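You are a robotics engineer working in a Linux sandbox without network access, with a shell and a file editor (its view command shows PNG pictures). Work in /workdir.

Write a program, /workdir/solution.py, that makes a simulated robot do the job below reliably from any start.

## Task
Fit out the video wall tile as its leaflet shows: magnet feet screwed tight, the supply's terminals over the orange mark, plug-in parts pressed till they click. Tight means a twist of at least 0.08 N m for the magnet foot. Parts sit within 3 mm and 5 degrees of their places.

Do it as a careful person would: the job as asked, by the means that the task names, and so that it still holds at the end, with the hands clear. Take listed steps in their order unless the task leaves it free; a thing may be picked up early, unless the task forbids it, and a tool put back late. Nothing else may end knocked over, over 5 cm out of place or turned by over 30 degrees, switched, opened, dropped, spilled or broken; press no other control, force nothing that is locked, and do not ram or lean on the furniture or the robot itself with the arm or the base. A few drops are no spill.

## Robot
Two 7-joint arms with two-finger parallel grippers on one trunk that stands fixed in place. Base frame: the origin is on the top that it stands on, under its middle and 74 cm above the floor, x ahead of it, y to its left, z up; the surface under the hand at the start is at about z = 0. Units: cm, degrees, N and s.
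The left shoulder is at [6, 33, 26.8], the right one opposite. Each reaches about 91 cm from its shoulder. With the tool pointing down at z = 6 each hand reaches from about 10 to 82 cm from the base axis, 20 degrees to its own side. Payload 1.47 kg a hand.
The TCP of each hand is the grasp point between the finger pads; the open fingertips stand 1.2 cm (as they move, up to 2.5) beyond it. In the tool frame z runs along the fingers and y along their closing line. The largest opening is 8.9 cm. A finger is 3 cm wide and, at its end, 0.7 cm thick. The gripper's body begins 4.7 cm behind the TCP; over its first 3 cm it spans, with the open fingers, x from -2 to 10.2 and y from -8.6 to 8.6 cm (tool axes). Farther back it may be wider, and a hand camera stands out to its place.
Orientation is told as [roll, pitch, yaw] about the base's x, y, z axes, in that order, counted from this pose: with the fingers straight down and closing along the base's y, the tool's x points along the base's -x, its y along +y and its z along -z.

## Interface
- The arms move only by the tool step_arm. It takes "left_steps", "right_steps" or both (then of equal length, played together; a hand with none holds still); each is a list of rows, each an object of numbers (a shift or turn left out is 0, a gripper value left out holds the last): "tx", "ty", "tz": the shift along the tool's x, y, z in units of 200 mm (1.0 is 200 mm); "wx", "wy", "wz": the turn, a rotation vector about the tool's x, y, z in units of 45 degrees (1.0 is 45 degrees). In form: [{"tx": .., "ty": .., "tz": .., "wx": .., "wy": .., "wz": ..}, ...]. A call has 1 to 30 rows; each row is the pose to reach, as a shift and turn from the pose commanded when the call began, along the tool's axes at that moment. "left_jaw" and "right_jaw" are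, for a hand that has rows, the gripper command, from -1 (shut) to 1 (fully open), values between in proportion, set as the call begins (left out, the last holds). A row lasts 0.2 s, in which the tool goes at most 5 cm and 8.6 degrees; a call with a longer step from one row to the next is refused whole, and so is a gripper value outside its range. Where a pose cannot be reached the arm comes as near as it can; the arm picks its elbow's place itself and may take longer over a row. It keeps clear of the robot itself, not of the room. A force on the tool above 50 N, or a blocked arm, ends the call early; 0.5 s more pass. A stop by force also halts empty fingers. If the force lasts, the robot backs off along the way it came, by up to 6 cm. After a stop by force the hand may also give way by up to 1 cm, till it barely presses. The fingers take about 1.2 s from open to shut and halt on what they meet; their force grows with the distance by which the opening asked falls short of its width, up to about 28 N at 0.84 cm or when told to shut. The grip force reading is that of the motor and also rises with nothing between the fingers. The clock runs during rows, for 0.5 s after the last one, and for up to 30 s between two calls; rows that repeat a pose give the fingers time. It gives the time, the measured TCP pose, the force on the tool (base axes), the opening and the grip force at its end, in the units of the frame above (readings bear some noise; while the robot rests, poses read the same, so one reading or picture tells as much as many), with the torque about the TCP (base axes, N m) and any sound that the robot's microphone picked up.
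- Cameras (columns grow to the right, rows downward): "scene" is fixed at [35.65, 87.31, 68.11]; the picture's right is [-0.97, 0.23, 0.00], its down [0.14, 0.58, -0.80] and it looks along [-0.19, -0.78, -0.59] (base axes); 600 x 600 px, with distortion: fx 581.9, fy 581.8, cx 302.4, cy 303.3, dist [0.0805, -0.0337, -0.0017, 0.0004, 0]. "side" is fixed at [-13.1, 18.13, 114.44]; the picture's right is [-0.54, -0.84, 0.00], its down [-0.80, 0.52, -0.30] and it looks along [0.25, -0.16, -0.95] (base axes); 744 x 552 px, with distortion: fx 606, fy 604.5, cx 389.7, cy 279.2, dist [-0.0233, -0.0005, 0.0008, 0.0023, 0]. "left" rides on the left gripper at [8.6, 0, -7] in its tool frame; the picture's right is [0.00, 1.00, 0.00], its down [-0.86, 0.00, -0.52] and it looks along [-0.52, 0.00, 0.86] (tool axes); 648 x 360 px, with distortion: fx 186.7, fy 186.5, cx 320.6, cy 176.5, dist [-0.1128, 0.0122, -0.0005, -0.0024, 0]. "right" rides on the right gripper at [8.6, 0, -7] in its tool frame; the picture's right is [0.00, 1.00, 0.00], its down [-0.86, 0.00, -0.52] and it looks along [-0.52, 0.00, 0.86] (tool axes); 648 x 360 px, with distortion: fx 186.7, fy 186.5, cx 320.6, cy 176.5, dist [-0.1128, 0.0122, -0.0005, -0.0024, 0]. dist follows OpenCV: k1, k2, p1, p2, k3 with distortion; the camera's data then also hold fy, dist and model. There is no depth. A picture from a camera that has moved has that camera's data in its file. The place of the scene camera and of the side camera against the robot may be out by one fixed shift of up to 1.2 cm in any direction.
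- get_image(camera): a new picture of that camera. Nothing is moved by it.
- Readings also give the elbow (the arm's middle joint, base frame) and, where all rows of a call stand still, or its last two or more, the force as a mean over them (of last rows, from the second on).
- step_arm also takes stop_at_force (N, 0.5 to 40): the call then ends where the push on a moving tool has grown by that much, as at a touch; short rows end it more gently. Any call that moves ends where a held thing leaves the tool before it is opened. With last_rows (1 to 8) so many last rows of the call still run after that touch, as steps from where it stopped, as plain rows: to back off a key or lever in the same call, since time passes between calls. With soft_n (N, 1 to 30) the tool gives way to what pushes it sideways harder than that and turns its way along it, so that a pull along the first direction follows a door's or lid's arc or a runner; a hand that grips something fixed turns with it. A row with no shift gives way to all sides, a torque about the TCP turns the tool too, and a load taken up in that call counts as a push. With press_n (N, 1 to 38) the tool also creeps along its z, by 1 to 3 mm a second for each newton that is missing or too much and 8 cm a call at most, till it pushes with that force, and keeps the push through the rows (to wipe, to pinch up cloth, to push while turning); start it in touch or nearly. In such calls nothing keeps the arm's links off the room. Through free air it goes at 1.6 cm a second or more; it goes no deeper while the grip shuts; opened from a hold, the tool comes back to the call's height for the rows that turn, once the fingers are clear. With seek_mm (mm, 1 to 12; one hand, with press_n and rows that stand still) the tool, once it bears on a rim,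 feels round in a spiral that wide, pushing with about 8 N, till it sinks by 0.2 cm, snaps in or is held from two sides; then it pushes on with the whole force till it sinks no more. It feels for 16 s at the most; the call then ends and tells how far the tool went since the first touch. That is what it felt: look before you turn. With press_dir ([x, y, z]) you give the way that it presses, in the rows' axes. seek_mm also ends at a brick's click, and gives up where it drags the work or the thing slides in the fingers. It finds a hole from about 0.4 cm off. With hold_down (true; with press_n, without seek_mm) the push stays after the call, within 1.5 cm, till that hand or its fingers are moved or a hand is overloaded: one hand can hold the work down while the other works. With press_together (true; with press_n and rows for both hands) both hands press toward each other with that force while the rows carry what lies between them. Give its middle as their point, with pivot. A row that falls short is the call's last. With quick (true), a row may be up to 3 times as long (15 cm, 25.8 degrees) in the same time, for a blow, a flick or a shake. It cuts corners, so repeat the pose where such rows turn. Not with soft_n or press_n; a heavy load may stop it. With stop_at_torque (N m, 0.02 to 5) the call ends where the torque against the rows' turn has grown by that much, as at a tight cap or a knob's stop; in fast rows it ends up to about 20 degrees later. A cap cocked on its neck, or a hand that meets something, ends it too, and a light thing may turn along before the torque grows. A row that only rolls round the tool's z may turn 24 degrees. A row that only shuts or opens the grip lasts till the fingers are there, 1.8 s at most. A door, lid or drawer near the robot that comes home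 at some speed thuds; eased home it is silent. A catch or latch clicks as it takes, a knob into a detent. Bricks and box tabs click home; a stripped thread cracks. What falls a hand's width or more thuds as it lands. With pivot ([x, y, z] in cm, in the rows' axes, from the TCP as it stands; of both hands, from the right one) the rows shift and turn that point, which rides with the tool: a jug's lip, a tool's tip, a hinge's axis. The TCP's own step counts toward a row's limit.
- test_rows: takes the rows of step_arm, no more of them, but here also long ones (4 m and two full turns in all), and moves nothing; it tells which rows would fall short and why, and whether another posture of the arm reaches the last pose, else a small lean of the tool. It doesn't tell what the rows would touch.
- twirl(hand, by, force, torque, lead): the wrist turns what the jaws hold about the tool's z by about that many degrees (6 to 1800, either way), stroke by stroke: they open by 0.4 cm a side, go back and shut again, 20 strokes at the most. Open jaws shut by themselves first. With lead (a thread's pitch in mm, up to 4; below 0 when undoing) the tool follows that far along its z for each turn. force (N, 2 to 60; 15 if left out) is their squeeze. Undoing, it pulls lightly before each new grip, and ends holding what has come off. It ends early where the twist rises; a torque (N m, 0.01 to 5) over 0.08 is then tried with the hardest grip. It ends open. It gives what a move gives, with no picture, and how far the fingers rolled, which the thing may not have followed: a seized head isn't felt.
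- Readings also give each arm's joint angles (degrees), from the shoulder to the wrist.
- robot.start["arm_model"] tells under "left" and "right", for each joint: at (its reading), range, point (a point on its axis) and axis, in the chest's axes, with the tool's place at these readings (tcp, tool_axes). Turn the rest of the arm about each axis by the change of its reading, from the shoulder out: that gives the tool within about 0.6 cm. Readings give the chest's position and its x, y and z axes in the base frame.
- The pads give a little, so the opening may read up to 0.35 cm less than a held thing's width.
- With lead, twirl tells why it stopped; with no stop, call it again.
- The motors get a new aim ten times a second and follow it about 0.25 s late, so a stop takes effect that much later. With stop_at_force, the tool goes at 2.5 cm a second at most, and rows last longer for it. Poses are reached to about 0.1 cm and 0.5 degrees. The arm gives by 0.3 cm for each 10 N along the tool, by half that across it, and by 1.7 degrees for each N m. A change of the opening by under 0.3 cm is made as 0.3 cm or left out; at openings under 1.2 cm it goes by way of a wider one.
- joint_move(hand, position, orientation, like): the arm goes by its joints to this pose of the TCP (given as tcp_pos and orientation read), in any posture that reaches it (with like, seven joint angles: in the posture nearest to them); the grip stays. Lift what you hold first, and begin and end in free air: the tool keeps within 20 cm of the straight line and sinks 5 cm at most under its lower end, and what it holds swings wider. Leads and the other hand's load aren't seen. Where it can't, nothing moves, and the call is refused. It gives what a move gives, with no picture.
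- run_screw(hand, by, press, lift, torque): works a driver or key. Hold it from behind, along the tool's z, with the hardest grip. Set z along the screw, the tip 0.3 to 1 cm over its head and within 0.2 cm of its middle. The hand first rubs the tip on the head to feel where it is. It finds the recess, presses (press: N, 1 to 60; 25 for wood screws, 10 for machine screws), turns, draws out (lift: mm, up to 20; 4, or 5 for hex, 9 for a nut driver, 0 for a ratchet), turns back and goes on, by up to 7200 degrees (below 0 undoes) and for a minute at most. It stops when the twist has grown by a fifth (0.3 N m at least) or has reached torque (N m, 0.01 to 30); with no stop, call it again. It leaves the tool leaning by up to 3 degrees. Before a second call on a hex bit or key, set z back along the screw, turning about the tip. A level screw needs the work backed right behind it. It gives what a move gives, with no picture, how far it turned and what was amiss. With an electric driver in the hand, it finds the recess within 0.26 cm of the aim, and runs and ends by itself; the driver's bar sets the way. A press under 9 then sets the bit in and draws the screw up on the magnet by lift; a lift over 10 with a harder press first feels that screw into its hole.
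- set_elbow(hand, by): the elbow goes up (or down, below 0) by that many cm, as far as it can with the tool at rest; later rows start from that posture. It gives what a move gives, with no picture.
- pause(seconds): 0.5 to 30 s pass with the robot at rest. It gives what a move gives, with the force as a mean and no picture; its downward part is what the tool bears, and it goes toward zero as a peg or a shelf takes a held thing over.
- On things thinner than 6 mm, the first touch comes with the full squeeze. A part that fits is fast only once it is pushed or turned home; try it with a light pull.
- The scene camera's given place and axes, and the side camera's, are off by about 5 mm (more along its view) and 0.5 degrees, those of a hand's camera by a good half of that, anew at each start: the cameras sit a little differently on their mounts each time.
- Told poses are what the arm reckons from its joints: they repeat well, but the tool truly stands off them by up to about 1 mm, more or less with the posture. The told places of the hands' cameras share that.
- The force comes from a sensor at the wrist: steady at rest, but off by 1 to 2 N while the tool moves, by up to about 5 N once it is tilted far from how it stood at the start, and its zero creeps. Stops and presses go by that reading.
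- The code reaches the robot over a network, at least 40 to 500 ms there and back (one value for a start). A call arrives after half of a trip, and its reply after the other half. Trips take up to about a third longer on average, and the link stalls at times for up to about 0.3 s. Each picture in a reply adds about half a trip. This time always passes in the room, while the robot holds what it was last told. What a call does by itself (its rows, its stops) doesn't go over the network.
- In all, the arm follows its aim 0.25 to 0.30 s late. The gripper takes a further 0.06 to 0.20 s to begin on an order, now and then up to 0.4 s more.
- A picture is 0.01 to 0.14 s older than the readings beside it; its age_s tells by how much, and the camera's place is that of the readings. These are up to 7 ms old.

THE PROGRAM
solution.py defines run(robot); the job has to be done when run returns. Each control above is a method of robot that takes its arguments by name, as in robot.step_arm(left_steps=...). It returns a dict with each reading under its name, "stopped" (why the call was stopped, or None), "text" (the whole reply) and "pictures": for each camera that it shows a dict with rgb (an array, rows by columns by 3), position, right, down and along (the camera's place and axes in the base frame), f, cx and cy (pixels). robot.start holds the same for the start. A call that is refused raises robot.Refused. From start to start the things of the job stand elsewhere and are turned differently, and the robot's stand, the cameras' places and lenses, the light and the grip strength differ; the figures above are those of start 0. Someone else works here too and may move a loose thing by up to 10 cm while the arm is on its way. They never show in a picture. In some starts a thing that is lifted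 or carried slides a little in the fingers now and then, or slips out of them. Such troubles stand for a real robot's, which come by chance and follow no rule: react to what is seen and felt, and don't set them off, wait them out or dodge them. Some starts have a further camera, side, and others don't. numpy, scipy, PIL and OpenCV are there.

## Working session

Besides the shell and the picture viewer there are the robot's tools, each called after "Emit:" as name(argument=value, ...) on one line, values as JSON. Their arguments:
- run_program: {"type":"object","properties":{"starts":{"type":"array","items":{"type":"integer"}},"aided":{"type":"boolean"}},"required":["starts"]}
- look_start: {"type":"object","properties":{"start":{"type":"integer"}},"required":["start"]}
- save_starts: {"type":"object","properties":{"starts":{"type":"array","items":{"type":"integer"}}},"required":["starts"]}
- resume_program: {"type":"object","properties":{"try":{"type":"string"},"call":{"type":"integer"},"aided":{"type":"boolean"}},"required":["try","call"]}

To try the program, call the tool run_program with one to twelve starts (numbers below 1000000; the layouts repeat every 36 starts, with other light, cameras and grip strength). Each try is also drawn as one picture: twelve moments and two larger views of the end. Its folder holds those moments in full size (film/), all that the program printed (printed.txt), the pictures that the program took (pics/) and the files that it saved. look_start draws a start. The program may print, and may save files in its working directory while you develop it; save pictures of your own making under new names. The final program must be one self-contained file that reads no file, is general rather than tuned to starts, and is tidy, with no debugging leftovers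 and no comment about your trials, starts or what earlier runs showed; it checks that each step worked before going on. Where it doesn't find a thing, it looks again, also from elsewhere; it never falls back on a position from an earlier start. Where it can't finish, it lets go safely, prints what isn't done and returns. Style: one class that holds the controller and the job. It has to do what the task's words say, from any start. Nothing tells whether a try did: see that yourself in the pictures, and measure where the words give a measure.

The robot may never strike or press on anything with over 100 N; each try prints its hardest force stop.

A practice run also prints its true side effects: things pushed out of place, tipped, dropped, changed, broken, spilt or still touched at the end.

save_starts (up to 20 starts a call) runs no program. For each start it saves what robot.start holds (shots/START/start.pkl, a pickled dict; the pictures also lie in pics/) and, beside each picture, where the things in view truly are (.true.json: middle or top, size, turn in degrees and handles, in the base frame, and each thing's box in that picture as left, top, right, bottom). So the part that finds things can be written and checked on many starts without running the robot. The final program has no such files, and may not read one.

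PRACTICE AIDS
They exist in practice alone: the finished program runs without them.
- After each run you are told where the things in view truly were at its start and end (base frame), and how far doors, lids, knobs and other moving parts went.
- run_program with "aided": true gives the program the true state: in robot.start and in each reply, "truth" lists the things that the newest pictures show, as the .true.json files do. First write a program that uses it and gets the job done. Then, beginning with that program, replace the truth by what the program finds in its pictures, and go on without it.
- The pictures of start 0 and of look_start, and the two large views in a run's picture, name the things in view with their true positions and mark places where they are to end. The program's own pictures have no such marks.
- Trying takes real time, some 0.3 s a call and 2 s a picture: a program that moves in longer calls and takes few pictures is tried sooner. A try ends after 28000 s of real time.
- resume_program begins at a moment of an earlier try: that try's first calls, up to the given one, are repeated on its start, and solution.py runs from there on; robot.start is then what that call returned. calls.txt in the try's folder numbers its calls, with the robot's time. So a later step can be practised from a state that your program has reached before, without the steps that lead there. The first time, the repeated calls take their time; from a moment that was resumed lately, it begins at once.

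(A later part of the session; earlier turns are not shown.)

Emit:
run_program(starts=[201,168,169,170,171,172,174,175,176,177,178,179], aided=true)

```text
start 201: the program ran to its end; ended at 2591 s after 1189 calls; force stops 0; side effects: none; picture: runs/074_start201/film.png
truly, at the start (base frame, cm): power supply middle [15.9, -16.6, 1.5], turned 84.0 degrees; hub cover middle [52.5, -26.2, 1.5], turned -8.0 degrees; magnet foot middle [16.9, 16.2, 1.2], turned 91.0 degrees; magnet foot middle [19.8, 26.7, 1.2], turned -119.0 degrees; magnet foot middle [32.6, 39.1, 1.2], turned 176.0 degrees; magnet foot middle [42.9, 43.6, 1.2], turned 27.0 degrees; locating pin middle [12.7, 6.4, 0.7], turned 72.0 degrees; locating pin middle [35.3, 21.7, 0.7], turned -70.0 degrees; side lock middle [64.6, 27.7, 0.8], turned 27.0 degrees; side lock middle [40.9, 24.8, 1.6], turned -90.0 degrees; power inlet middle [40.3, -34.5, 1.4], turned -101.0 degrees; power outlet middle [48.6, -38.8, 1.4], turned -83.0 degrees; carrying handle middle [41.6, 18.3, 0.7], turned 169.0 degrees; hub board middle [35.9, -21.5, 0.9], turned -167.0 degrees; receiving card middle [16.4, -34.3, 0.8], turned 25.0 degrees; tile leaflet middle [62.4, 1.0, 13.3], turned -90.0 degrees
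truly, at the end (base frame, cm): power supply middle [31.2, 1.0, 3.9], turned -90.0 degrees; hub cover middle [37.9, 0.9, 3.9], turned 90.0 degrees; magnet foot middle [26.4, 11.0, 3.9], turned 48.0 degrees; magnet foot middle [46.5, -9.2, 3.9], turned -34.0 degrees; magnet foot middle [26.3, -9.2, 3.9], turned 107.0 degrees; magnet foot middle [46.6, 11.0, 3.9], turned 35.0 degrees; locating pin middle [47.0, -4.3, 4.1], turned -31.0 degrees; locating pin middle [47.1, 6.2, 4.1], turned 23.0 degrees; side lock middle [36.5, 11.1, 3.7], turned 90.0 degrees; side lock middle [36.4, -9.3, 3.7], turned 90.0 degrees; power inlet middle [26.3, 5.5, 4.0], turned 124.0 degrees; power outlet middle [26.3, -3.7, 4.0], turned -159.0 degrees; carrying handle middle [43.5, 0.9, 4.7], turned 90.0 degrees; hub board middle [37.9, 0.9, 3.4], turned -90.0 degrees; receiving card middle [37.9, 0.9, 4.1], turned 91.0 degrees; narrow led module middle [28.9, 65.0, 6.4], turned -90.0 degrees
fitted 15 t 2591.1

start 168: the program ran to its end; ended at 2246 s after 1245 calls; force stops 1, the hardest at 50 N; side effects: none; picture: runs/074_start168/film.png
truly, at the start (base frame, cm): power supply middle [19.0, -26.5, 1.5], turned -35.0 degrees; hub cover middle [41.7, -28.5, 1.5], turned -92.0 degrees; magnet foot middle [18.0, 31.0, 1.2], turned 123.0 degrees; magnet foot middle [43.6, 17.5, 1.2], turned -89.0 degrees; magnet foot middle [28.1, 39.7, 1.2], turned -30.0 degrees; magnet foot middle [17.6, 21.2, 1.2], turned 109.0 degrees; locating pin middle [21.7, 4.8, 0.8], turned -158.0 degrees; locating pin middle [34.1, 40.6, 0.7], turned 9.0 degrees; side lock middle [46.9, 42.7, 0.8], turned 70.0 degrees; side lock middle [57.0, 27.9, 0.8], turned 114.0 degrees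; power inlet middle [52.0, -28.2, 1.4], turned -19.0 degrees; power outlet middle [51.6, -35.2, 1.4], turned -103.0 degrees; carrying handle middle [58.2, 37.3, 0.7], turned -84.0 degrees; hub board middle [32.5, -23.0, 0.9], turned -92.0 degrees; receiving card middle [40.1, -43.9, 0.8], turned 64.0 degrees; knurled knob middle [43.0, 53.0, 0.9], turned -90.0 degrees
truly, at the end (base frame, cm): power supply middle [31.2, 1.1, 3.9], turned -90.0 degrees; hub cover middle [37.9, 1.0, 3.9], turned -90.0 degrees; magnet foot middle [26.4, -9.1, 3.9], turned -161.0 degrees; magnet foot middle [26.4, 11.1, 3.9], turned 68.0 degrees; magnet foot middle [46.6, 11.1, 3.9], turned 177.0 degrees; magnet foot middle [46.6, -9.1, 3.9], turned -178.0 degrees; locating pin middle [47.1, 6.2, 4.1], turned 170.0 degrees; locating pin middle [47.0, -4.3, 4.1], turned -173.0 degrees; side lock middle [36.5, -9.2, 3.7], turned 90.0 degrees; side lock middle [36.5, 11.2, 3.7], turned -90.0 degrees; power inlet middle [26.3, 5.6, 4.0], turned 85.0 degrees; power outlet middle [26.3, -3.6, 4.0], turned 166.0 degrees; carrying handle middle [43.5, 1.0, 4.7], turned -90.0 degrees; hub board middle [37.9, 1.0, 3.4], turned -90.0 degrees; receiving card middle [37.9, 1.0, 4.0], turned 90.0 degrees; narrow led module middle [28.9, 65.0, 6.4], turned -90.0 degrees
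fitted 15 t 2245.4

start 169: the program ran to its end; ended at 3300 s after 1661 calls; force stops 0; side effects: none; picture: runs/074_start169/film.png
truly, at the start (base frame, cm): power supply middle [32.9, -34.9, 1.5], turned -10.0 degrees; hub cover middle [44.4, -47.4, 1.5], turned 37.0 degrees; magnet foot middle [54.7, 27.4, 1.2], turned 6.0 degrees; magnet foot middle [32.6, 8.4, 1.2], turned -2.0 degrees; magnet foot middle [17.4, 9.0, 1.2], turned 61.0 degrees; magnet foot middle [30.4, 32.3, 1.2], turned 111.0 degrees; locating pin middle [16.7, 15.7, 0.7], turned -131.0 degrees; locating pin middle [11.5, 16.7, 0.7], turned -74.0 degrees; side lock middle [15.4, -4.9, 0.8], turned -31.0 degrees; side lock middle [48.4, 31.7, 0.8], turned 7.0 degrees; power inlet middle [48.4, -28.7, 1.4], turned 4.0 degrees; power outlet middle [26.0, -42.2, 1.4], turned -122.0 degrees; carrying handle middle [39.6, 27.5, 0.7], turned -147.0 degrees; hub board middle [16.2, -33.9, 0.9], turned 78.0 degrees; receiving card middle [18.7, -46.0, 0.8], turned -71.0 degrees; tile leaflet middle [62.4, -8.8, 13.3], turned -91.0 degrees
truly, at the end (base frame, cm): power supply middle [31.2, -9.0, 3.9], turned -90.0 degrees; hub cover middle [37.8, -9.1, 3.9], turned -90.0 degrees; magnet foot middle [26.4, 1.0, 3.9], turned 133.0 degrees; magnet foot middle [46.6, -19.2, 3.9], turned -10.0 degrees; magnet foot middle [26.4, -19.2, 3.9], turned 134.0 degrees; magnet foot middle [46.6, 1.0, 3.9], turned 79.0 degrees; locating pin middle [53.7, 13.1, 0.6], turned -68.0 degrees; locating pin middle [47.1, -14.3, 4.1], turned 13.0 degrees; side lock middle [36.5, 1.1, 3.7], turned 90.0 degrees; side lock middle [36.5, -19.3, 3.7], turned -90.0 degrees; power inlet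 middle [26.3, -4.5, 4.0], turned 49.0 degrees; power outlet middle [26.3, -13.7, 4.0], turned 134.0 degrees; carrying handle middle [39.6, 27.5, 0.7], turned -147.0 degrees; narrow led module middle [28.9, 55.0, 6.4], turned -90.0 degrees; narrow led module middle [34.3, 55.0, 6.4], turned -90.0 degrees; narrow led module middle [39.7, 55.0, 6.4], turned -90.0 degrees
fitted 13 t 3300.2

start 170: the program ran to its end; ended at 2070 s after 1058 calls; force stops 0; side effects: none; picture: runs/074_start170/film.png
truly, at the start (base frame, cm): power supply middle [28.0, -33.0, 1.5], turned -9.0 degrees; hub cover middle [43.8, -35.8, 1.5], turned -95.0 degrees; magnet foot middle [12.9, 14.2, 1.2], turned 2.0 degrees; magnet foot middle [58.0, 23.4, 1.2], turned -72.0 degrees; magnet foot middle [37.9, 30.1, 1.2], turned 7.0 degrees; magnet foot middle [12.4, -5.4, 1.2], turned -116.0 degrees; locating pin middle [39.0, 7.4, 0.7], turned -107.0 degrees; locating pin middle [15.0, 4.7, 0.7], turned -6.0 degrees; side lock middle [26.8, 6.6, 0.8], turned -97.0 degrees; side lock middle [45.0, 7.3, 0.8], turned -69.0 degrees; power inlet middle [29.4, -45.7, 1.4], turned 109.0 degrees; power outlet middle [33.8, -51.7, 1.4], turned 92.0 degrees; carrying handle middle [47.1, 18.0, 2.6], turned -90.0 degrees; hub board middle [18.4, -51.0, 0.9], turned -79.0 degrees; receiving card middle [56.3, -36.8, 0.8], turned -87.0 degrees; tile leaflet middle [62.4, -9.0, 13.3], turned -90.0 degrees
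truly, at the end (base frame, cm): power supply middle [31.2, -9.0, 3.9], turned -90.0 degrees; hub cover middle [37.9, -9.1, 3.9], turned -90.0 degrees; magnet foot middle [46.6, 1.0, 3.9], turned 130.0 degrees; magnet foot middle [26.4, -19.2, 3.9], turned -129.0 degrees; magnet foot middle [46.6, -19.2, 3.9], turned 46.0 degrees; magnet foot middle [26.4, 1.0, 3.9], turned -109.0 degrees; locating pin middle [47.1, -14.3, 4.1], turned -9.0 degrees; locating pin middle [47.1, -3.9, 4.1], turned 177.0 degrees; side lock middle [36.5, 1.1, 3.7], turned -90.0 degrees; side lock middle [36.5, -19.3, 3.7], turned -90.0 degrees; power inlet middle [26.3, -4.5, 4.0], turned 18.0 degrees; power outlet middle [26.3, -13.7, 4.0], turned 30.0 degrees; carrying handle middle [43.5, -9.1, 4.7], turned 90.0 degrees; hub board middle [37.9, -9.1, 3.4], turned -90.0 degrees; receiving card middle [37.9, -9.0, 4.0], turned 90.0 degrees; narrow led module middle [34.3, 55.0, 6.4], turned -90.0 degrees
fitted 15 t 2070.4

start 171: the program ran to its end; ended at 2309 s after 1132 calls; force stops 1, the hardest at 50 N; side effects: none; picture: runs/074_start171/film.png
truly, at the start (base frame, cm): power supply middle [11.2, -17.3, 1.5], turned -103.0 degrees; hub cover middle [38.4, -38.3, 1.5], turned 93.0 degrees; magnet foot middle [16.4, -5.5, 1.2], turned 20.0 degrees; magnet foot middle [23.1, 18.6, 1.2], turned 104.0 degrees; magnet foot middle [46.8, 17.4, 1.2], turned 169.0 degrees; magnet foot middle [6.7, 23.0, 1.2], turned 113.0 degrees; locating pin middle [25.6, 36.7, 0.6], turned 92.0 degrees; locating pin middle [16.4, 0.6, 0.7], turned 153.0 degrees; side lock middle [16.8, 13.9, 0.8], turned -79.0 degrees; side lock middle [16.9, 34.7, 0.8], turned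 -131.0 degrees; power inlet middle [46.5, -24.9, 1.4], turned 136.0 degrees; power outlet middle [21.4, -23.4, 1.4], turned -65.0 degrees; carrying handle middle [35.7, 23.9, 2.1], turned -89.0 degrees; hub board middle [34.9, -22.2, 0.9], turned -59.0 degrees; receiving card middle [54.8, -38.9, 0.8], turned 154.0 degrees; video wall tile middle [36.5, 1.0, 2.2], turned -90.0 degrees
truly, at the end (base frame, cm): power supply middle [31.2, 1.0, 3.9], turned -90.0 degrees; hub cover middle [37.9, 0.9, 3.9], turned -90.0 degrees; magnet foot middle [26.4, -9.2, 3.9], turned 178.0 degrees; magnet foot middle [46.6, -9.2, 3.9], turned 141.0 degrees; magnet foot middle [46.6, 11.0, 3.9], turned 156.0 degrees; magnet foot middle [26.4, 11.0, 3.9], turned 152.0 degrees; locating pin middle [47.1, -4.3, 4.1], turned -168.0 degrees; locating pin middle [47.1, 6.1, 4.2], turned 0.0 degrees; side lock middle [36.5, 11.1, 3.7], turned -90.0 degrees; side lock middle [36.5, -9.3, 3.7], turned -90.0 degrees; power inlet middle [26.3, 5.5, 4.0], turned 31.0 degrees; power outlet middle [26.3, -3.7, 4.0], turned 39.0 degrees; carrying handle middle [43.5, 0.9, 4.7], turned -90.0 degrees; hub board middle [37.9, 0.9, 3.4], turned -90.0 degrees; narrow led module middle [28.9, 65.0, 6.4], turned -90.0 degrees; narrow led module middle [34.3, 65.0, 6.4], turned -90.0 degrees
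fitted 15 t 2309.1

start 172: the program ran to its end; ended at 2232 s after 1138 calls; force stops 0; side effects: none; picture: runs/074_start172/film.png
truly, at the start (base frame, cm): power supply middle [21.7, -36.8, 1.5], turned 31.0 degrees; hub cover middle [37.4, -29.6, 1.5], turned 149.0 degrees; magnet foot middle [35.6, 38.7, 1.2], turned 138.0 degrees; magnet foot middle [20.0, 37.9, 1.2], turned -69.0 degrees; magnet foot middle [51.5, 24.2, 1.2], turned -18.0 degrees; magnet foot middle [43.5, 11.5, 1.2], turned 110.0 degrees; locating pin middle [38.5, 14.0, 0.7], turned -95.0 degrees; locating pin middle [29.8, 15.8, 0.7], turned -121.0 degrees; side lock middle [11.6, 4.5, 0.8], turned -33.0 degrees; side lock middle [-0.4, 21.0, 0.8], turned 32.0 degrees; power inlet middle [19.1, -46.7, 1.4], turned -92.0 degrees; power outlet middle [48.9, -29.7, 1.4], turned 83.0 degrees; carrying handle middle [7.7, 16.4, 0.7], turned -83.0 degrees; hub board middle [12.8, -9.3, 0.9], turned -91.0 degrees; receiving card middle [43.1, -45.2, 0.8], turned 85.0 degrees; tile leaflet middle [56.6, -2.8, 13.3], turned -90.0 degrees
truly, at the end (base frame, cm): power supply middle [26.3, -3.9, 3.9], turned -90.0 degrees; hub cover middle [32.9, -4.0, 3.9], turned 90.0 degrees; magnet foot middle [21.4, -14.1, 3.9], turned 21.0 degrees; magnet foot middle [41.6, 6.1, 3.9], turned 132.0 degrees; magnet foot middle [41.6, -14.1, 3.9], turned -128.0 degrees; magnet foot middle [21.4, 6.1, 3.9], turned -140.0 degrees; locating pin middle [42.1, -9.2, 4.1], turned -168.0 degrees; locating pin middle [42.1, 1.2, 4.2], turned 59.0 degrees; side lock middle [31.5, 6.2, 3.7], turned -90.0 degrees; side lock middle [31.5, -14.2, 3.7], turned -90.0 degrees; power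 inlet middle [21.3, 0.6, 4.0], turned 163.0 degrees; power outlet middle [21.3, -8.6, 4.0], turned -171.0 degrees; carrying handle middle [38.5, -4.0, 4.7], turned -90.0 degrees; hub board middle [32.9, -4.0, 3.4], turned -90.0 degrees; receiving card middle [32.9, -4.0, 4.1], turned 90.0 degrees; narrow led module middle [23.9, 60.0, 6.4], turned -90.0 degrees
fitted 15 t 2232.4

start 174: the program ran to its end; ended at 2334 s after 1293 calls; force stops 0; side effects: none; picture: runs/074_start174/film.png
truly, at the start (base frame, cm): power supply middle [30.3, -65.3, 1.5], turned 157.0 degrees; hub cover middle [18.5, -79.8, 1.5], turned -56.0 degrees; magnet foot middle [21.3, -1.0, 1.2], turned 77.0 degrees; magnet foot middle [43.2, -21.9, 1.2], turned -150.0 degrees; magnet foot middle [36.9, -1.0, 1.2], turned 136.0 degrees; magnet foot middle [19.2, -26.6, 1.2], turned 66.0 degrees; locating pin middle [38.0, -22.5, 0.7], turned -17.0 degrees; locating pin middle [18.8, -35.8, 0.7], turned 79.0 degrees; side lock middle [11.2, -19.4, 0.8], turned -51.0 degrees; side lock middle [60.1, -13.3, 0.8], turned 62.0 degrees; power inlet middle [46.4, -57.4, 1.4], turned 60.0 degrees; power outlet middle [37.5, -56.0, 1.4], turned -128.0 degrees; carrying handle middle [46.2, -1.2, 0.7], turned 8.0 degrees; hub board middle [4.2, -51.0, 0.9], turned -63.0 degrees; receiving card middle [45.1, -65.0, 0.8], turned -40.0 degrees; lock holder middle [43.5, -12.0, 0.7], turned -90.0 degrees
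truly, at the end (base frame, cm): power supply middle [31.3, -38.9, 3.9], turned -90.0 degrees; hub cover middle [37.9, -38.9, 3.9], turned -90.0 degrees; magnet foot middle [46.6, -28.9, 3.9], turned -160.0 degrees; magnet foot middle [26.4, -28.9, 3.9], turned 98.0 degrees; magnet foot middle [26.4, -49.1, 3.9], turned 100.0 degrees; magnet foot middle [46.6, -49.1, 3.9], turned 177.0 degrees; locating pin middle [47.1, -44.2, 4.1], turned 9.0 degrees; locating pin middle [47.1, -33.8, 4.1], turned -22.0 degrees; side lock middle [36.5, -28.8, 3.7], turned -89.0 degrees; side lock middle [36.5, -49.2, 3.7], turned 91.0 degrees; power inlet middle [26.3, -34.4, 4.0], turned 89.0 degrees; power outlet middle [26.3, -43.6, 4.0], turned 6.0 degrees; carrying handle middle [43.5, -39.0, 4.7], turned 90.0 degrees; hub board middle [37.9, -39.0, 3.4], turned -90.0 degrees; receiving card middle [37.9, -39.0, 4.0], turned -90.0 degrees; corner post middle [37.3, 62.0, 7.5], turned -90.0 degrees
fitted 15 t 2334.1

start 175: the program ran to its end; ended at 2210 s after 1145 calls; force stops 0; side effects: none; picture: runs/074_start175/film.png
truly, at the start (base frame, cm): power supply middle [25.1, -50.9, 1.5], turned 21.0 degrees; hub cover middle [31.3, -27.9, 1.5], turned -2.0 degrees; magnet foot middle [18.0, 2.1, 1.2], turned -66.0 degrees; magnet foot middle [20.6, 8.0, 1.2], turned -107.0 degrees; magnet foot middle [12.0, 21.5, 1.2], turned 46.0 degrees; magnet foot middle [32.8, 7.7, 1.2], turned -157.0 degrees; locating pin middle [12.9, -4.7, 0.7], turned 158.0 degrees; locating pin middle [28.3, 7.4, 0.7], turned -168.0 degrees; side lock middle [55.3, 25.8, 0.8], turned 29.0 degrees; side lock middle [18.1, -5.2, 0.8], turned 8.0 degrees; power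 inlet middle [62.2, -47.3, 1.4], turned -146.0 degrees; power outlet middle [42.1, -42.4, 1.4], turned 12.0 degrees; carrying handle middle [10.3, 7.3, 0.7], turned -65.0 degrees; hub board middle [16.1, -25.5, 0.9], turned -87.0 degrees; receiving card middle [21.0, -36.5, 0.8], turned -1.0 degrees; tile leaflet middle [62.6, -10.7, 13.3], turned -89.0 degrees
truly, at the end (base frame, cm): power supply middle [31.2, -9.1, 3.9], turned -90.0 degrees; hub cover middle [37.9, -9.0, 3.9], turned -90.0 degrees; magnet foot middle [46.5, -19.1, 3.9], turned 79.0 degrees; magnet foot middle [26.3, 1.1, 3.9], turned -112.0 degrees; magnet foot middle [26.3, -19.1, 3.9], turned -88.0 degrees; magnet foot middle [46.5, 1.1, 3.9], turned -147.0 degrees; locating pin middle [47.0, -14.3, 4.1], turned -172.0 degrees; locating pin middle [47.0, -3.8, 4.1], turned 160.0 degrees; side lock middle [36.4, -19.2, 3.7], turned -90.0 degrees; side lock middle [36.4, 1.2, 3.7], turned 90.0 degrees; power inlet middle [26.2, -4.4, 4.0], turned -11.0 degrees; power outlet middle [26.2, -13.6, 4.0], turned 162.0 degrees; carrying handle middle [43.4, -9.0, 4.7], turned 90.0 degrees; hub board middle [37.8, -9.0, 3.4], turned 90.0 degrees; narrow led module middle [28.9, 55.0, 6.4], turned -90.0 degrees; narrow led module middle [34.3, 55.0, 6.4], turned -90.0 degrees
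fitted 15 t 2210.2

start 176: the program ran to its end; ended at 2062 s after 1113 calls; force stops 0; side effects: none; picture: runs/074_start176/film.png
truly, at the start (base frame, cm): power supply middle [25.1, -35.8, 1.5], turned -87.0 degrees; hub cover middle [52.5, -55.7, 1.5], turned 166.0 degrees; magnet foot middle [22.6, 37.4, 1.2], turned -39.0 degrees; magnet foot middle [13.8, 10.3, 1.2], turned 4.0 degrees; magnet foot middle [56.6, 19.1, 1.2], turned -150.0 degrees; magnet foot middle [13.4, -2.3, 1.2], turned 168.0 degrees; locating pin middle [19.7, -11.8, 0.7], turned 97.0 degrees; locating pin middle [33.0, 6.9, 0.7], turned 65.0 degrees; side lock middle [42.5, 9.2, 0.8], turned 85.0 degrees; side lock middle [9.4, 16.3, 0.8], turned 123.0 degrees; power inlet middle [41.9, -51.2, 1.4], turned 3.0 degrees; power outlet middle [17.5, -22.9, 1.4], turned 8.0 degrees; carrying handle middle [43.6, 34.9, 0.7], turned -177.0 degrees; hub board middle [34.3, -39.6, 0.9], turned -87.0 degrees; receiving card middle [16.5, -48.0, 0.8], turned 1.0 degrees; lock holder middle [43.5, 18.0, 0.7], turned -90.0 degrees
truly, at the end (base frame, cm): power supply middle [31.2, -8.9, 3.9], turned -90.0 degrees; hub cover middle [37.9, -8.9, 3.9], turned -90.0 degrees; magnet foot middle [26.3, -19.0, 3.9], turned -48.0 degrees; magnet foot middle [46.6, 1.1, 3.9], turned -75.0 degrees; magnet foot middle [26.4, 1.2, 3.9], turned 144.0 degrees; magnet foot middle [46.5, -19.1, 3.9], turned -171.0 degrees; locating pin middle [47.0, -3.8, 4.1], turned 7.0 degrees; locating pin middle [46.9, -14.2, 4.1], turned 169.0 degrees; side lock middle [36.4, -19.2, 3.7], turned -90.0 degrees; side lock middle [36.5, 1.2, 3.7], turned -90.0 degrees; power inlet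 middle [26.3, -4.3, 4.0], turned -27.0 degrees; power outlet middle [26.2, -13.5, 4.0], turned 25.0 degrees; carrying handle middle [43.4, -9.0, 4.7], turned 90.0 degrees; hub board middle [37.8, -9.0, 3.4], turned -90.0 degrees; receiving card middle [37.9, -9.0, 4.1], turned -89.0 degrees; narrow led module middle [28.9, 55.0, 6.4], turned -90.0 degrees
fitted 15 t 2061.8

start 177: the program ran to its end; ended at 2238 s after 1137 calls; force stops 0; side effects: none; picture: runs/074_start177/film.png
truly, at the start (base frame, cm): power supply middle [20.5, -33.0, 1.5], turned -83.0 degrees; hub cover middle [36.0, -25.1, 1.5], turned -171.0 degrees; magnet foot middle [16.7, 38.4, 1.2], turned 125.0 degrees; magnet foot middle [12.3, 22.9, 1.2], turned -110.0 degrees; magnet foot middle [45.8, 39.7, 1.2], turned 94.0 degrees; magnet foot middle [14.6, 6.4, 1.2], turned -93.0 degrees; locating pin middle [17.3, 15.1, 0.7], turned 0.0 degrees; locating pin middle [13.8, -2.9, 0.7], turned 130.0 degrees; side lock middle [18.4, 30.6, 0.8], turned -167.0 degrees; side lock middle [31.2, 42.2, 0.8], turned 60.0 degrees; power inlet middle [32.1, -39.1, 1.4], turned 111.0 degrees; power outlet middle [43.6, -37.0, 1.4], turned 91.0 degrees; carrying handle middle [48.8, 21.1, 0.7], turned 53.0 degrees; hub board middle [56.2, -36.6, 0.9], turned -171.0 degrees; receiving card middle [53.5, -46.3, 0.8], turned 162.0 degrees; tile leaflet middle [62.4, 1.0, 13.3], turned -90.0 degrees
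truly, at the end (base frame, cm): power supply middle [31.2, 1.0, 3.9], turned -90.0 degrees; hub cover middle [37.9, 1.0, 3.9], turned -90.0 degrees; magnet foot middle [26.4, -9.1, 3.9], turned 60.0 degrees; magnet foot middle [26.3, 11.1, 3.9], turned 19.0 degrees; magnet foot middle [46.5, 11.1, 3.9], turned 73.0 degrees; magnet foot middle [46.6, -9.1, 3.9], turned -70.0 degrees; locating pin middle [47.0, 6.2, 4.1], turned 9.0 degrees; locating pin middle [47.1, -4.2, 4.1], turned 7.0 degrees; side lock middle [36.4, 11.2, 3.7], turned -90.0 degrees; side lock middle [36.5, -9.2, 3.7], turned -90.0 degrees; power inlet middle [26.3, 5.6, 4.0], turned -100.0 degrees; power outlet middle [26.3, -3.6, 4.0], turned -134.0 degrees; carrying handle middle [43.5, 1.0, 4.7], turned -90.0 degrees; hub board middle [37.9, 1.0, 3.4], turned -90.0 degrees; receiving card middle [37.9, 1.0, 4.1], turned -90.0 degrees; narrow led module middle [28.9, 65.0, 6.4], turned -90.0 degrees
fitted 15 t 2237.8

start 178: the program ran to its end; ended at 2537 s after 1267 calls; force stops 0; side effects: none; picture: runs/074_start178/film.png
truly, at the start (base frame, cm): power supply middle [16.7, -47.1, 1.5], turned -94.0 degrees; hub cover middle [40.4, -31.4, 1.5], turned 175.0 degrees; magnet foot middle [36.2, 7.3, 1.2], turned -86.0 degrees; magnet foot middle [52.7, 21.2, 1.2], turned 95.0 degrees; magnet foot middle [37.1, 33.3, 1.2], turned 160.0 degrees; magnet foot middle [9.9, 7.1, 1.2], turned 150.0 degrees; locating pin middle [8.8, 18.2, 0.7], turned -7.0 degrees; locating pin middle [35.5, 16.6, 0.7], turned 46.0 degrees; side lock middle [44.8, 29.8, 0.8], turned 149.0 degrees; side lock middle [18.4, -0.3, 0.8], turned 138.0 degrees; power inlet middle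 [13.6, -20.3, 1.4], turned 125.0 degrees; power outlet middle [26.1, -40.0, 1.4], turned -124.0 degrees; carrying handle middle [24.8, 32.0, 0.7], turned 180.0 degrees; hub board middle [37.3, -47.2, 0.9], turned 40.0 degrees; receiving card middle [51.5, -52.3, 0.8], turned -65.0 degrees; video wall tile middle [36.5, -9.0, 2.2], turned -90.0 degrees
truly, at the end (base frame, cm): power supply middle [31.2, -9.1, 3.9], turned -90.0 degrees; hub cover middle [37.9, -9.1, 3.9], turned -90.0 degrees; magnet foot middle [46.6, 1.0, 3.9], turned -71.0 degrees; magnet foot middle [26.4, 1.0, 3.9], turned -69.0 degrees; magnet foot middle [26.4, -19.2, 3.9], turned -163.0 degrees; magnet foot middle [46.6, -19.2, 3.9], turned 172.0 degrees; locating pin middle [47.1, -3.9, 4.1], turned 10.0 degrees; locating pin middle [47.0, -14.3, 4.1], turned -33.0 degrees; side lock middle [36.5, 1.1, 3.7], turned -90.0 degrees; side lock middle [36.5, -19.3, 3.7], turned -90.0 degrees; power inlet middle [26.3, -4.5, 4.0], turned -77.0 degrees; power outlet middle [26.3, -13.7, 4.0], turned -176.0 degrees; carrying handle middle [42.7, -7.0, 4.5], turned 88.0 degrees; hub board middle [37.9, -9.1, 3.4], turned 90.0 degrees; receiving card middle [37.9, -9.0, 4.0], turned 90.0 degrees; narrow led module middle [28.9, 55.0, 6.4], turned -90.0 degrees
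fitted 15 t 2537.2

start 179: the program ran to its end; ended at 2420 s after 1268 calls; force stops 0; side effects: none; picture: runs/074_start179/film.png
truly, at the start (base frame, cm): power supply middle [24.2, -41.0, 1.5], turned -153.0 degrees; hub cover middle [47.2, -50.9, 1.5], turned 94.0 degrees; magnet foot middle [14.1, -3.5, 1.2], turned -25.0 degrees; magnet foot middle [40.7, -2.6, 1.2], turned 19.0 degrees; magnet foot middle [45.8, -2.8, 1.2], turned 131.0 degrees; magnet foot middle [17.2, 9.0, 1.2], turned -60.0 degrees; locating pin middle [14.8, 18.7, 0.7], turned -179.0 degrees; locating pin middle [33.4, 19.9, 0.7], turned 115.0 degrees; side lock middle [40.8, 11.2, 1.6], turned -90.0 degrees; side lock middle [58.1, 11.8, 0.8], turned 115.0 degrees; power inlet middle [11.8, -46.5, 1.4], turned -110.0 degrees; power outlet middle [37.7, -52.1, 1.4], turned -80.0 degrees; carrying handle middle [46.9, 19.7, 0.7], turned 166.0 degrees; hub board middle [33.8, -65.7, 0.9], turned -165.0 degrees; receiving card middle [38.2, -40.3, 0.8], turned 62.0 degrees; lock holder middle [43.4, 8.0, 0.7], turned -90.0 degrees
truly, at the end (base frame, cm): power supply middle [31.2, -19.0, 3.9], turned -90.0 degrees; hub cover middle [37.9, -19.1, 3.9], turned -90.0 degrees; magnet foot middle [26.3, -29.2, 3.9], turned 25.0 degrees; magnet foot middle [46.5, -9.0, 3.9], turned -2.0 degrees; magnet foot middle [26.3, -9.0, 3.9], turned 104.0 degrees; magnet foot middle [46.5, -29.2, 3.9], turned -144.0 degrees; locating pin middle [47.0, -24.3, 4.1], turned -31.0 degrees; locating pin middle [47.0, -13.9, 4.1], turned -15.0 degrees; side lock middle [36.4, -29.3, 3.7], turned 90.0 degrees; side lock middle [36.4, -8.9, 3.7], turned -90.0 degrees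; power inlet middle [26.2, -14.5, 4.0], turned 85.0 degrees; power outlet middle [26.2, -23.7, 4.0], turned 56.0 degrees; carrying handle middle [43.4, -19.1, 4.7], turned 90.0 degrees; hub board middle [37.8, -19.1, 3.4], turned 90.0 degrees; receiving card middle [37.8, -19.1, 4.0], turned -90.0 degrees; narrow led module middle [28.9, 45.0, 6.4], turned -90.0 degrees
fitted 15 t 2419.6
```

```bash
cd /workdir; awk '/-- carrying handle/{f=1} f' runs/074_start178/log.txt | cut -c1-250
```

```text
[2204] -- carrying handle
[2209] pic 91 examine r
[2219] pic 92 examine r
[2219] measured 1 [24.83 31.95  0.7 ] [1.58 1.42 1.14]  90.0
[2226] pic 93 take r
[2226] take right give 1.24 2.74 [0.12 0.  ] 0.89 0.7 0.0
[2257] pic 94 hand_over l
[2257] TRUE right [-0.01 -0.03  0.07] tilt 30 29.8
[2260] pic 95 hand_over l
[2260] TRUE right [-0.01 -0.03  0.07] tilt 30 29.8
[2260] meet [0.58 0.04] [-0.51 -0.26 -0.03] 2.72 [32.59 12.19 10.97]
[2285] pic 96 sight l
[2285] TRUE left [ 0.26 -0.09 -0.52] tilt 0 0.2
[2285] in hand [0.1  0.05] -3.59 0.78 0.56
[2292] rim -0.6
[2301] probe [0. 0.] [ 0.1  -0.06] 0.04 0.03
[2311] probe [-0.04  0.  ] [ 0.09 -0.12] 0.04 0.06
[2322] probe [0.04 0.02] [ 0.09 -0.07] 0.03 0.09
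[2334] probe [-0.02  0.04] [-0.02 -0.06] 0.04 0.09
[2346] probe [-0.08  0.02] [-0.02 -0.17] 0.07 0.15
[2359] probe [0.02 0.06] [-0.05  0.  ] 0.1 0.14
[2370] probe [0.08 0.04] [ 0.11 -0.11] 0.11 0.17
[2382] probe [0.06 0.08] [ 0.13 -0.08] 0.16 0.18
[2396] probe [-0.14 -0.02] [-0.02 -0.16] 0.18 0.22
[2408] probe [0.12 0.06] [0.17 0.01] 0.21 0.24
[2422] probe [-0.14  0.04] [-0.21 -0.13] 0.2 0.28
[2434] probe [-0.   0.1] [ 0.06 -0.02] 0.24 0.29
[2446] probe [-0.18  0.  ] [-0.15 -0.03] 0.25 0.29
[2458] probe [-0.1   0.08] [-0.21 -0.02] 0.26 0.31
[2472] push [-1.2  1.2 37.5]  0.57 [-0.01 -0.03] 13
[2472] at [-0.24  0.21  0.39]
[2485] top left 0.9
[2506] push [-2.2  0.3 46.7]  1.18 [-0.03  0.  ] 21
[2530] top right -0.11
[2532] carrying handle fitted
[2537] the tile is fitted out
```

```bash
cd /workdir; awk '/-- locating pin/{f=1} f' runs/074_start169/log.txt | grep -v "\] pic\|sidestep" | cut -c1-220 | head -150
```

```text
[2629] -- locating pin
[2642] measured 1 [11.4  16.62  0.62] [1.9  1.9  1.55]  90.0
[2650] take right give 0.54 2.04 [0.1  0.35] 0.94 0.91 3.36
[2661]   LOST in step_arm [array([10.74, 18.91,  6.02]), array([-32.56,  49.55,  38.78])] None None
[2661] locating pin: it slipped out of the fingers
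[2666] -- locating pin
[2674] traced [11.1  17.7   1.4   1.45]
[2674] locating pin: it had to be searched for
[2674] -- locating pin
[2682] measured 1 [10.98 17.07  0.62] [1.82 1.58 1.53]  90.0
[2691] take right move 2.9 4.4 [0.06 0.42] 0.93 0.97 0.03
[2711] -- locating pin
[2723] measured 1 [15.92  5.94  0.62] [1.91 1.91 1.63]  90.0
[2729] take right give 0.54 2.04 [0.05 0.3 ] 0.91 0.82 0.14
[2756] TRUE right [ 0.14  0.01 -0.  ] tilt 60 60.2
[2759] TRUE right [ 0.15 -0.    0.  ] tilt 60 60.2
[2759] meet [0.29 3.18] [ 0.04  0.2  -0.21] 2.79 [46.65 14.22 10.25]
[2783] TRUE left [-0.19 -0.11  0.03] tilt 2 0.0
[2783] in hand [-0.17  0.03] -5.5 0.67 0.71
[2789] rim 0.14
[2799] probe [0. 0.] [-0.02  0.1 ] -0.06 0.22
[2803] push [-0.5  0.9 14.2] snap 0.14 [-0.04  0.  ] 5
[2804] at [-0.05  0.01 -0.01]
[2807] locating pin fitted
[2807] -- locating pin
[2817] measured 1 [16.55 15.75  0.62] [1.89 1.89 1.63]  90.0
[2834] take right give 0.54 2.04 [0.13 0.55] 0.89 0.72 0.0
[2862] TRUE right [-0.01  0.02 -0.02] tilt 45 44.8
[2864] TRUE right [-0.01  0.02 -0.02] tilt 45 44.8
[2864] meet [0.38 2.25] [-0.22  0.25 -0.19] 3.34 [36.06 22.88  9.81]
[2883]   LOST in joint_move [array([ 23.01, -62.5 ,  38.73]), array([44.74, 11.56, 12.88])] None None
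[2883] locating pin: it slipped out of the fingers
[2883] -- locating pin
[2894] traced [52.8  11.4   0.8   1.69] [ 31.7  -14.2    5.9    0.72]
[2894] locating pin: it had to be searched for
[2894] -- locating pin
[2894] locating pin: no camera gets a view of it
[2894] -- locating pin
[2894] locating pin: no camera gets a view of it
[2894] -- locating pin
[2894] locating pin: no camera gets a view of it
[2894] -- locating pin
[2944] locating pin: it had to be searched for
[2944] -- locating pin
[2944] locating pin: no camera gets a view of it
[2944] -- locating pin
[2971] measured 0 [ 33.8  -13.67   3.65] [0.91 0.88 0.88] TILTED 14.1
[2980] measured 1 [ 34.18 -14.09   2.52] [0.27 0.25 0.24]  90.0
[2980] locating pin: it is not where it was thought to be
[2980] -- locating pin
[2990] measured 0 [46.78 -4.01  2.34] [0.49 0.48 0.37] TILTED 28.24
[2990] locating pin: it is not where it was thought to be
[2990] -- locating pin
[3000] measured 1 [36.44 -9.58  8.55] [0.61 0.6  0.59] TILTED 90.8
[3000] locating pin: it is not where it was thought to be
[3000] -- locating pin
[3011] measured 1 [36.47 -6.92  8.48] [0.71 0.68 0.67]  90.0
[3018] measured 1 [36.45 -6.85  8.59] [0.6  0.59 0.59] TILTED 84.61
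[3018] locating pin: it is not where it was thought to be
[3018] -- locating pin
[3031] traced [52.8  11.4   0.8   1.69] [ 31.7 -15.1   5.9   1. ]
[3031] locating pin: it had to be searched for
[3031] -- locating pin
[3031] locating pin: no camera gets a view of it
[3031] -- locating pin
[3031] locating pin: no camera gets a view of it
[3031] -- locating pin
[3031] locating pin: no camera gets a view of it
[3031] -- locating pin
[3039] measured 0 [ 31.61 -14.99   6.22] [0.76 0.73 0.72]  0.0
[3046] measured 0 [ 31.65 -14.96   6.11] [0.65 0.63 0.59]  0.0
[3046] locating pin: it is not where it was thought to be
[3046] -- locating pin
[3046] locating pin: no camera gets a view of it
[3046] -- locating pin
[3091] locating pin: it had to be searched for
[3091] -- locating pin
[3123] measured 1 [52.61 11.5   1.17] [1.45 1.45 1.44] TILTED 37.02
[3129] measured 1 [52.62 11.46  1.1 ] [1.47 1.47 1.46] TILTED 36.92
[3129] shove right push [5.   8.66 0.  ] -9.69 [ 0.61 -0.35 -0.71]
[3155] shoved [4.94 8.31 0.34]
[3156] locating pin: the fingers had no room to take it
[3156] -- locating pin
[3165] measured 1 [57.61 20.11  1.32] [ 0.02  0.01 -0.27]  36.92
[3165] locating pin: it is not where it was thought to be
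[3165] -- locating pin
[3165] locating pin: no camera gets a view of it
[3165] -- locating pin
[3165] locating pin: no camera gets a view of it
[3165] -- locating pin
[3178] measured 1 [ 36.64 -10.62   8.8 ] [0.56 0.55 0.54] TILTED 103.8
[3178] locating pin: it is not where it was thought to be
[3178] -- locating pin
[3196] traced [53.6  12.8   0.6   1.53] [ 31.7  -15.1    5.9    0.77]
[3196] locating pin: it had to be searched for
[3196] -- locating pin
[3196] locating pin: no camera gets a view of it
[3196] -- locating pin
[3196] locating pin: no camera gets a view of it
[3196] -- locating pin
[3196] locating pin: no camera gets a view of it
[3196] -- locating pin
[3206] measured 0 [ 31.61 -14.95   6.13] [0.77 0.75 0.73]  0.0
[3212] measured 0 [ 31.63 -14.96   6.15] [0.62 0.61 0.59] TILTED 6.84
[3224] take right move 1.24 2.74 [0.29 0.  ] 0.29 0.26 1.11
[3229] width 0.0
[3231] stuck [-0.03 -0.05 -0.01] 0.41 [ 0.6 -1.7  1.1] 2.67 None
[3232] locating pin: the fingers did not get hold of it
[3232] -- locating pin
[3232] locating pin: no camera gets a view of it
[3232] -- locating pin
[3275] locating pin: it had to be searched for
[3275] gave up on the locating pin
[3300] not fitted: locating pin (1), carrying handle (1)
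```

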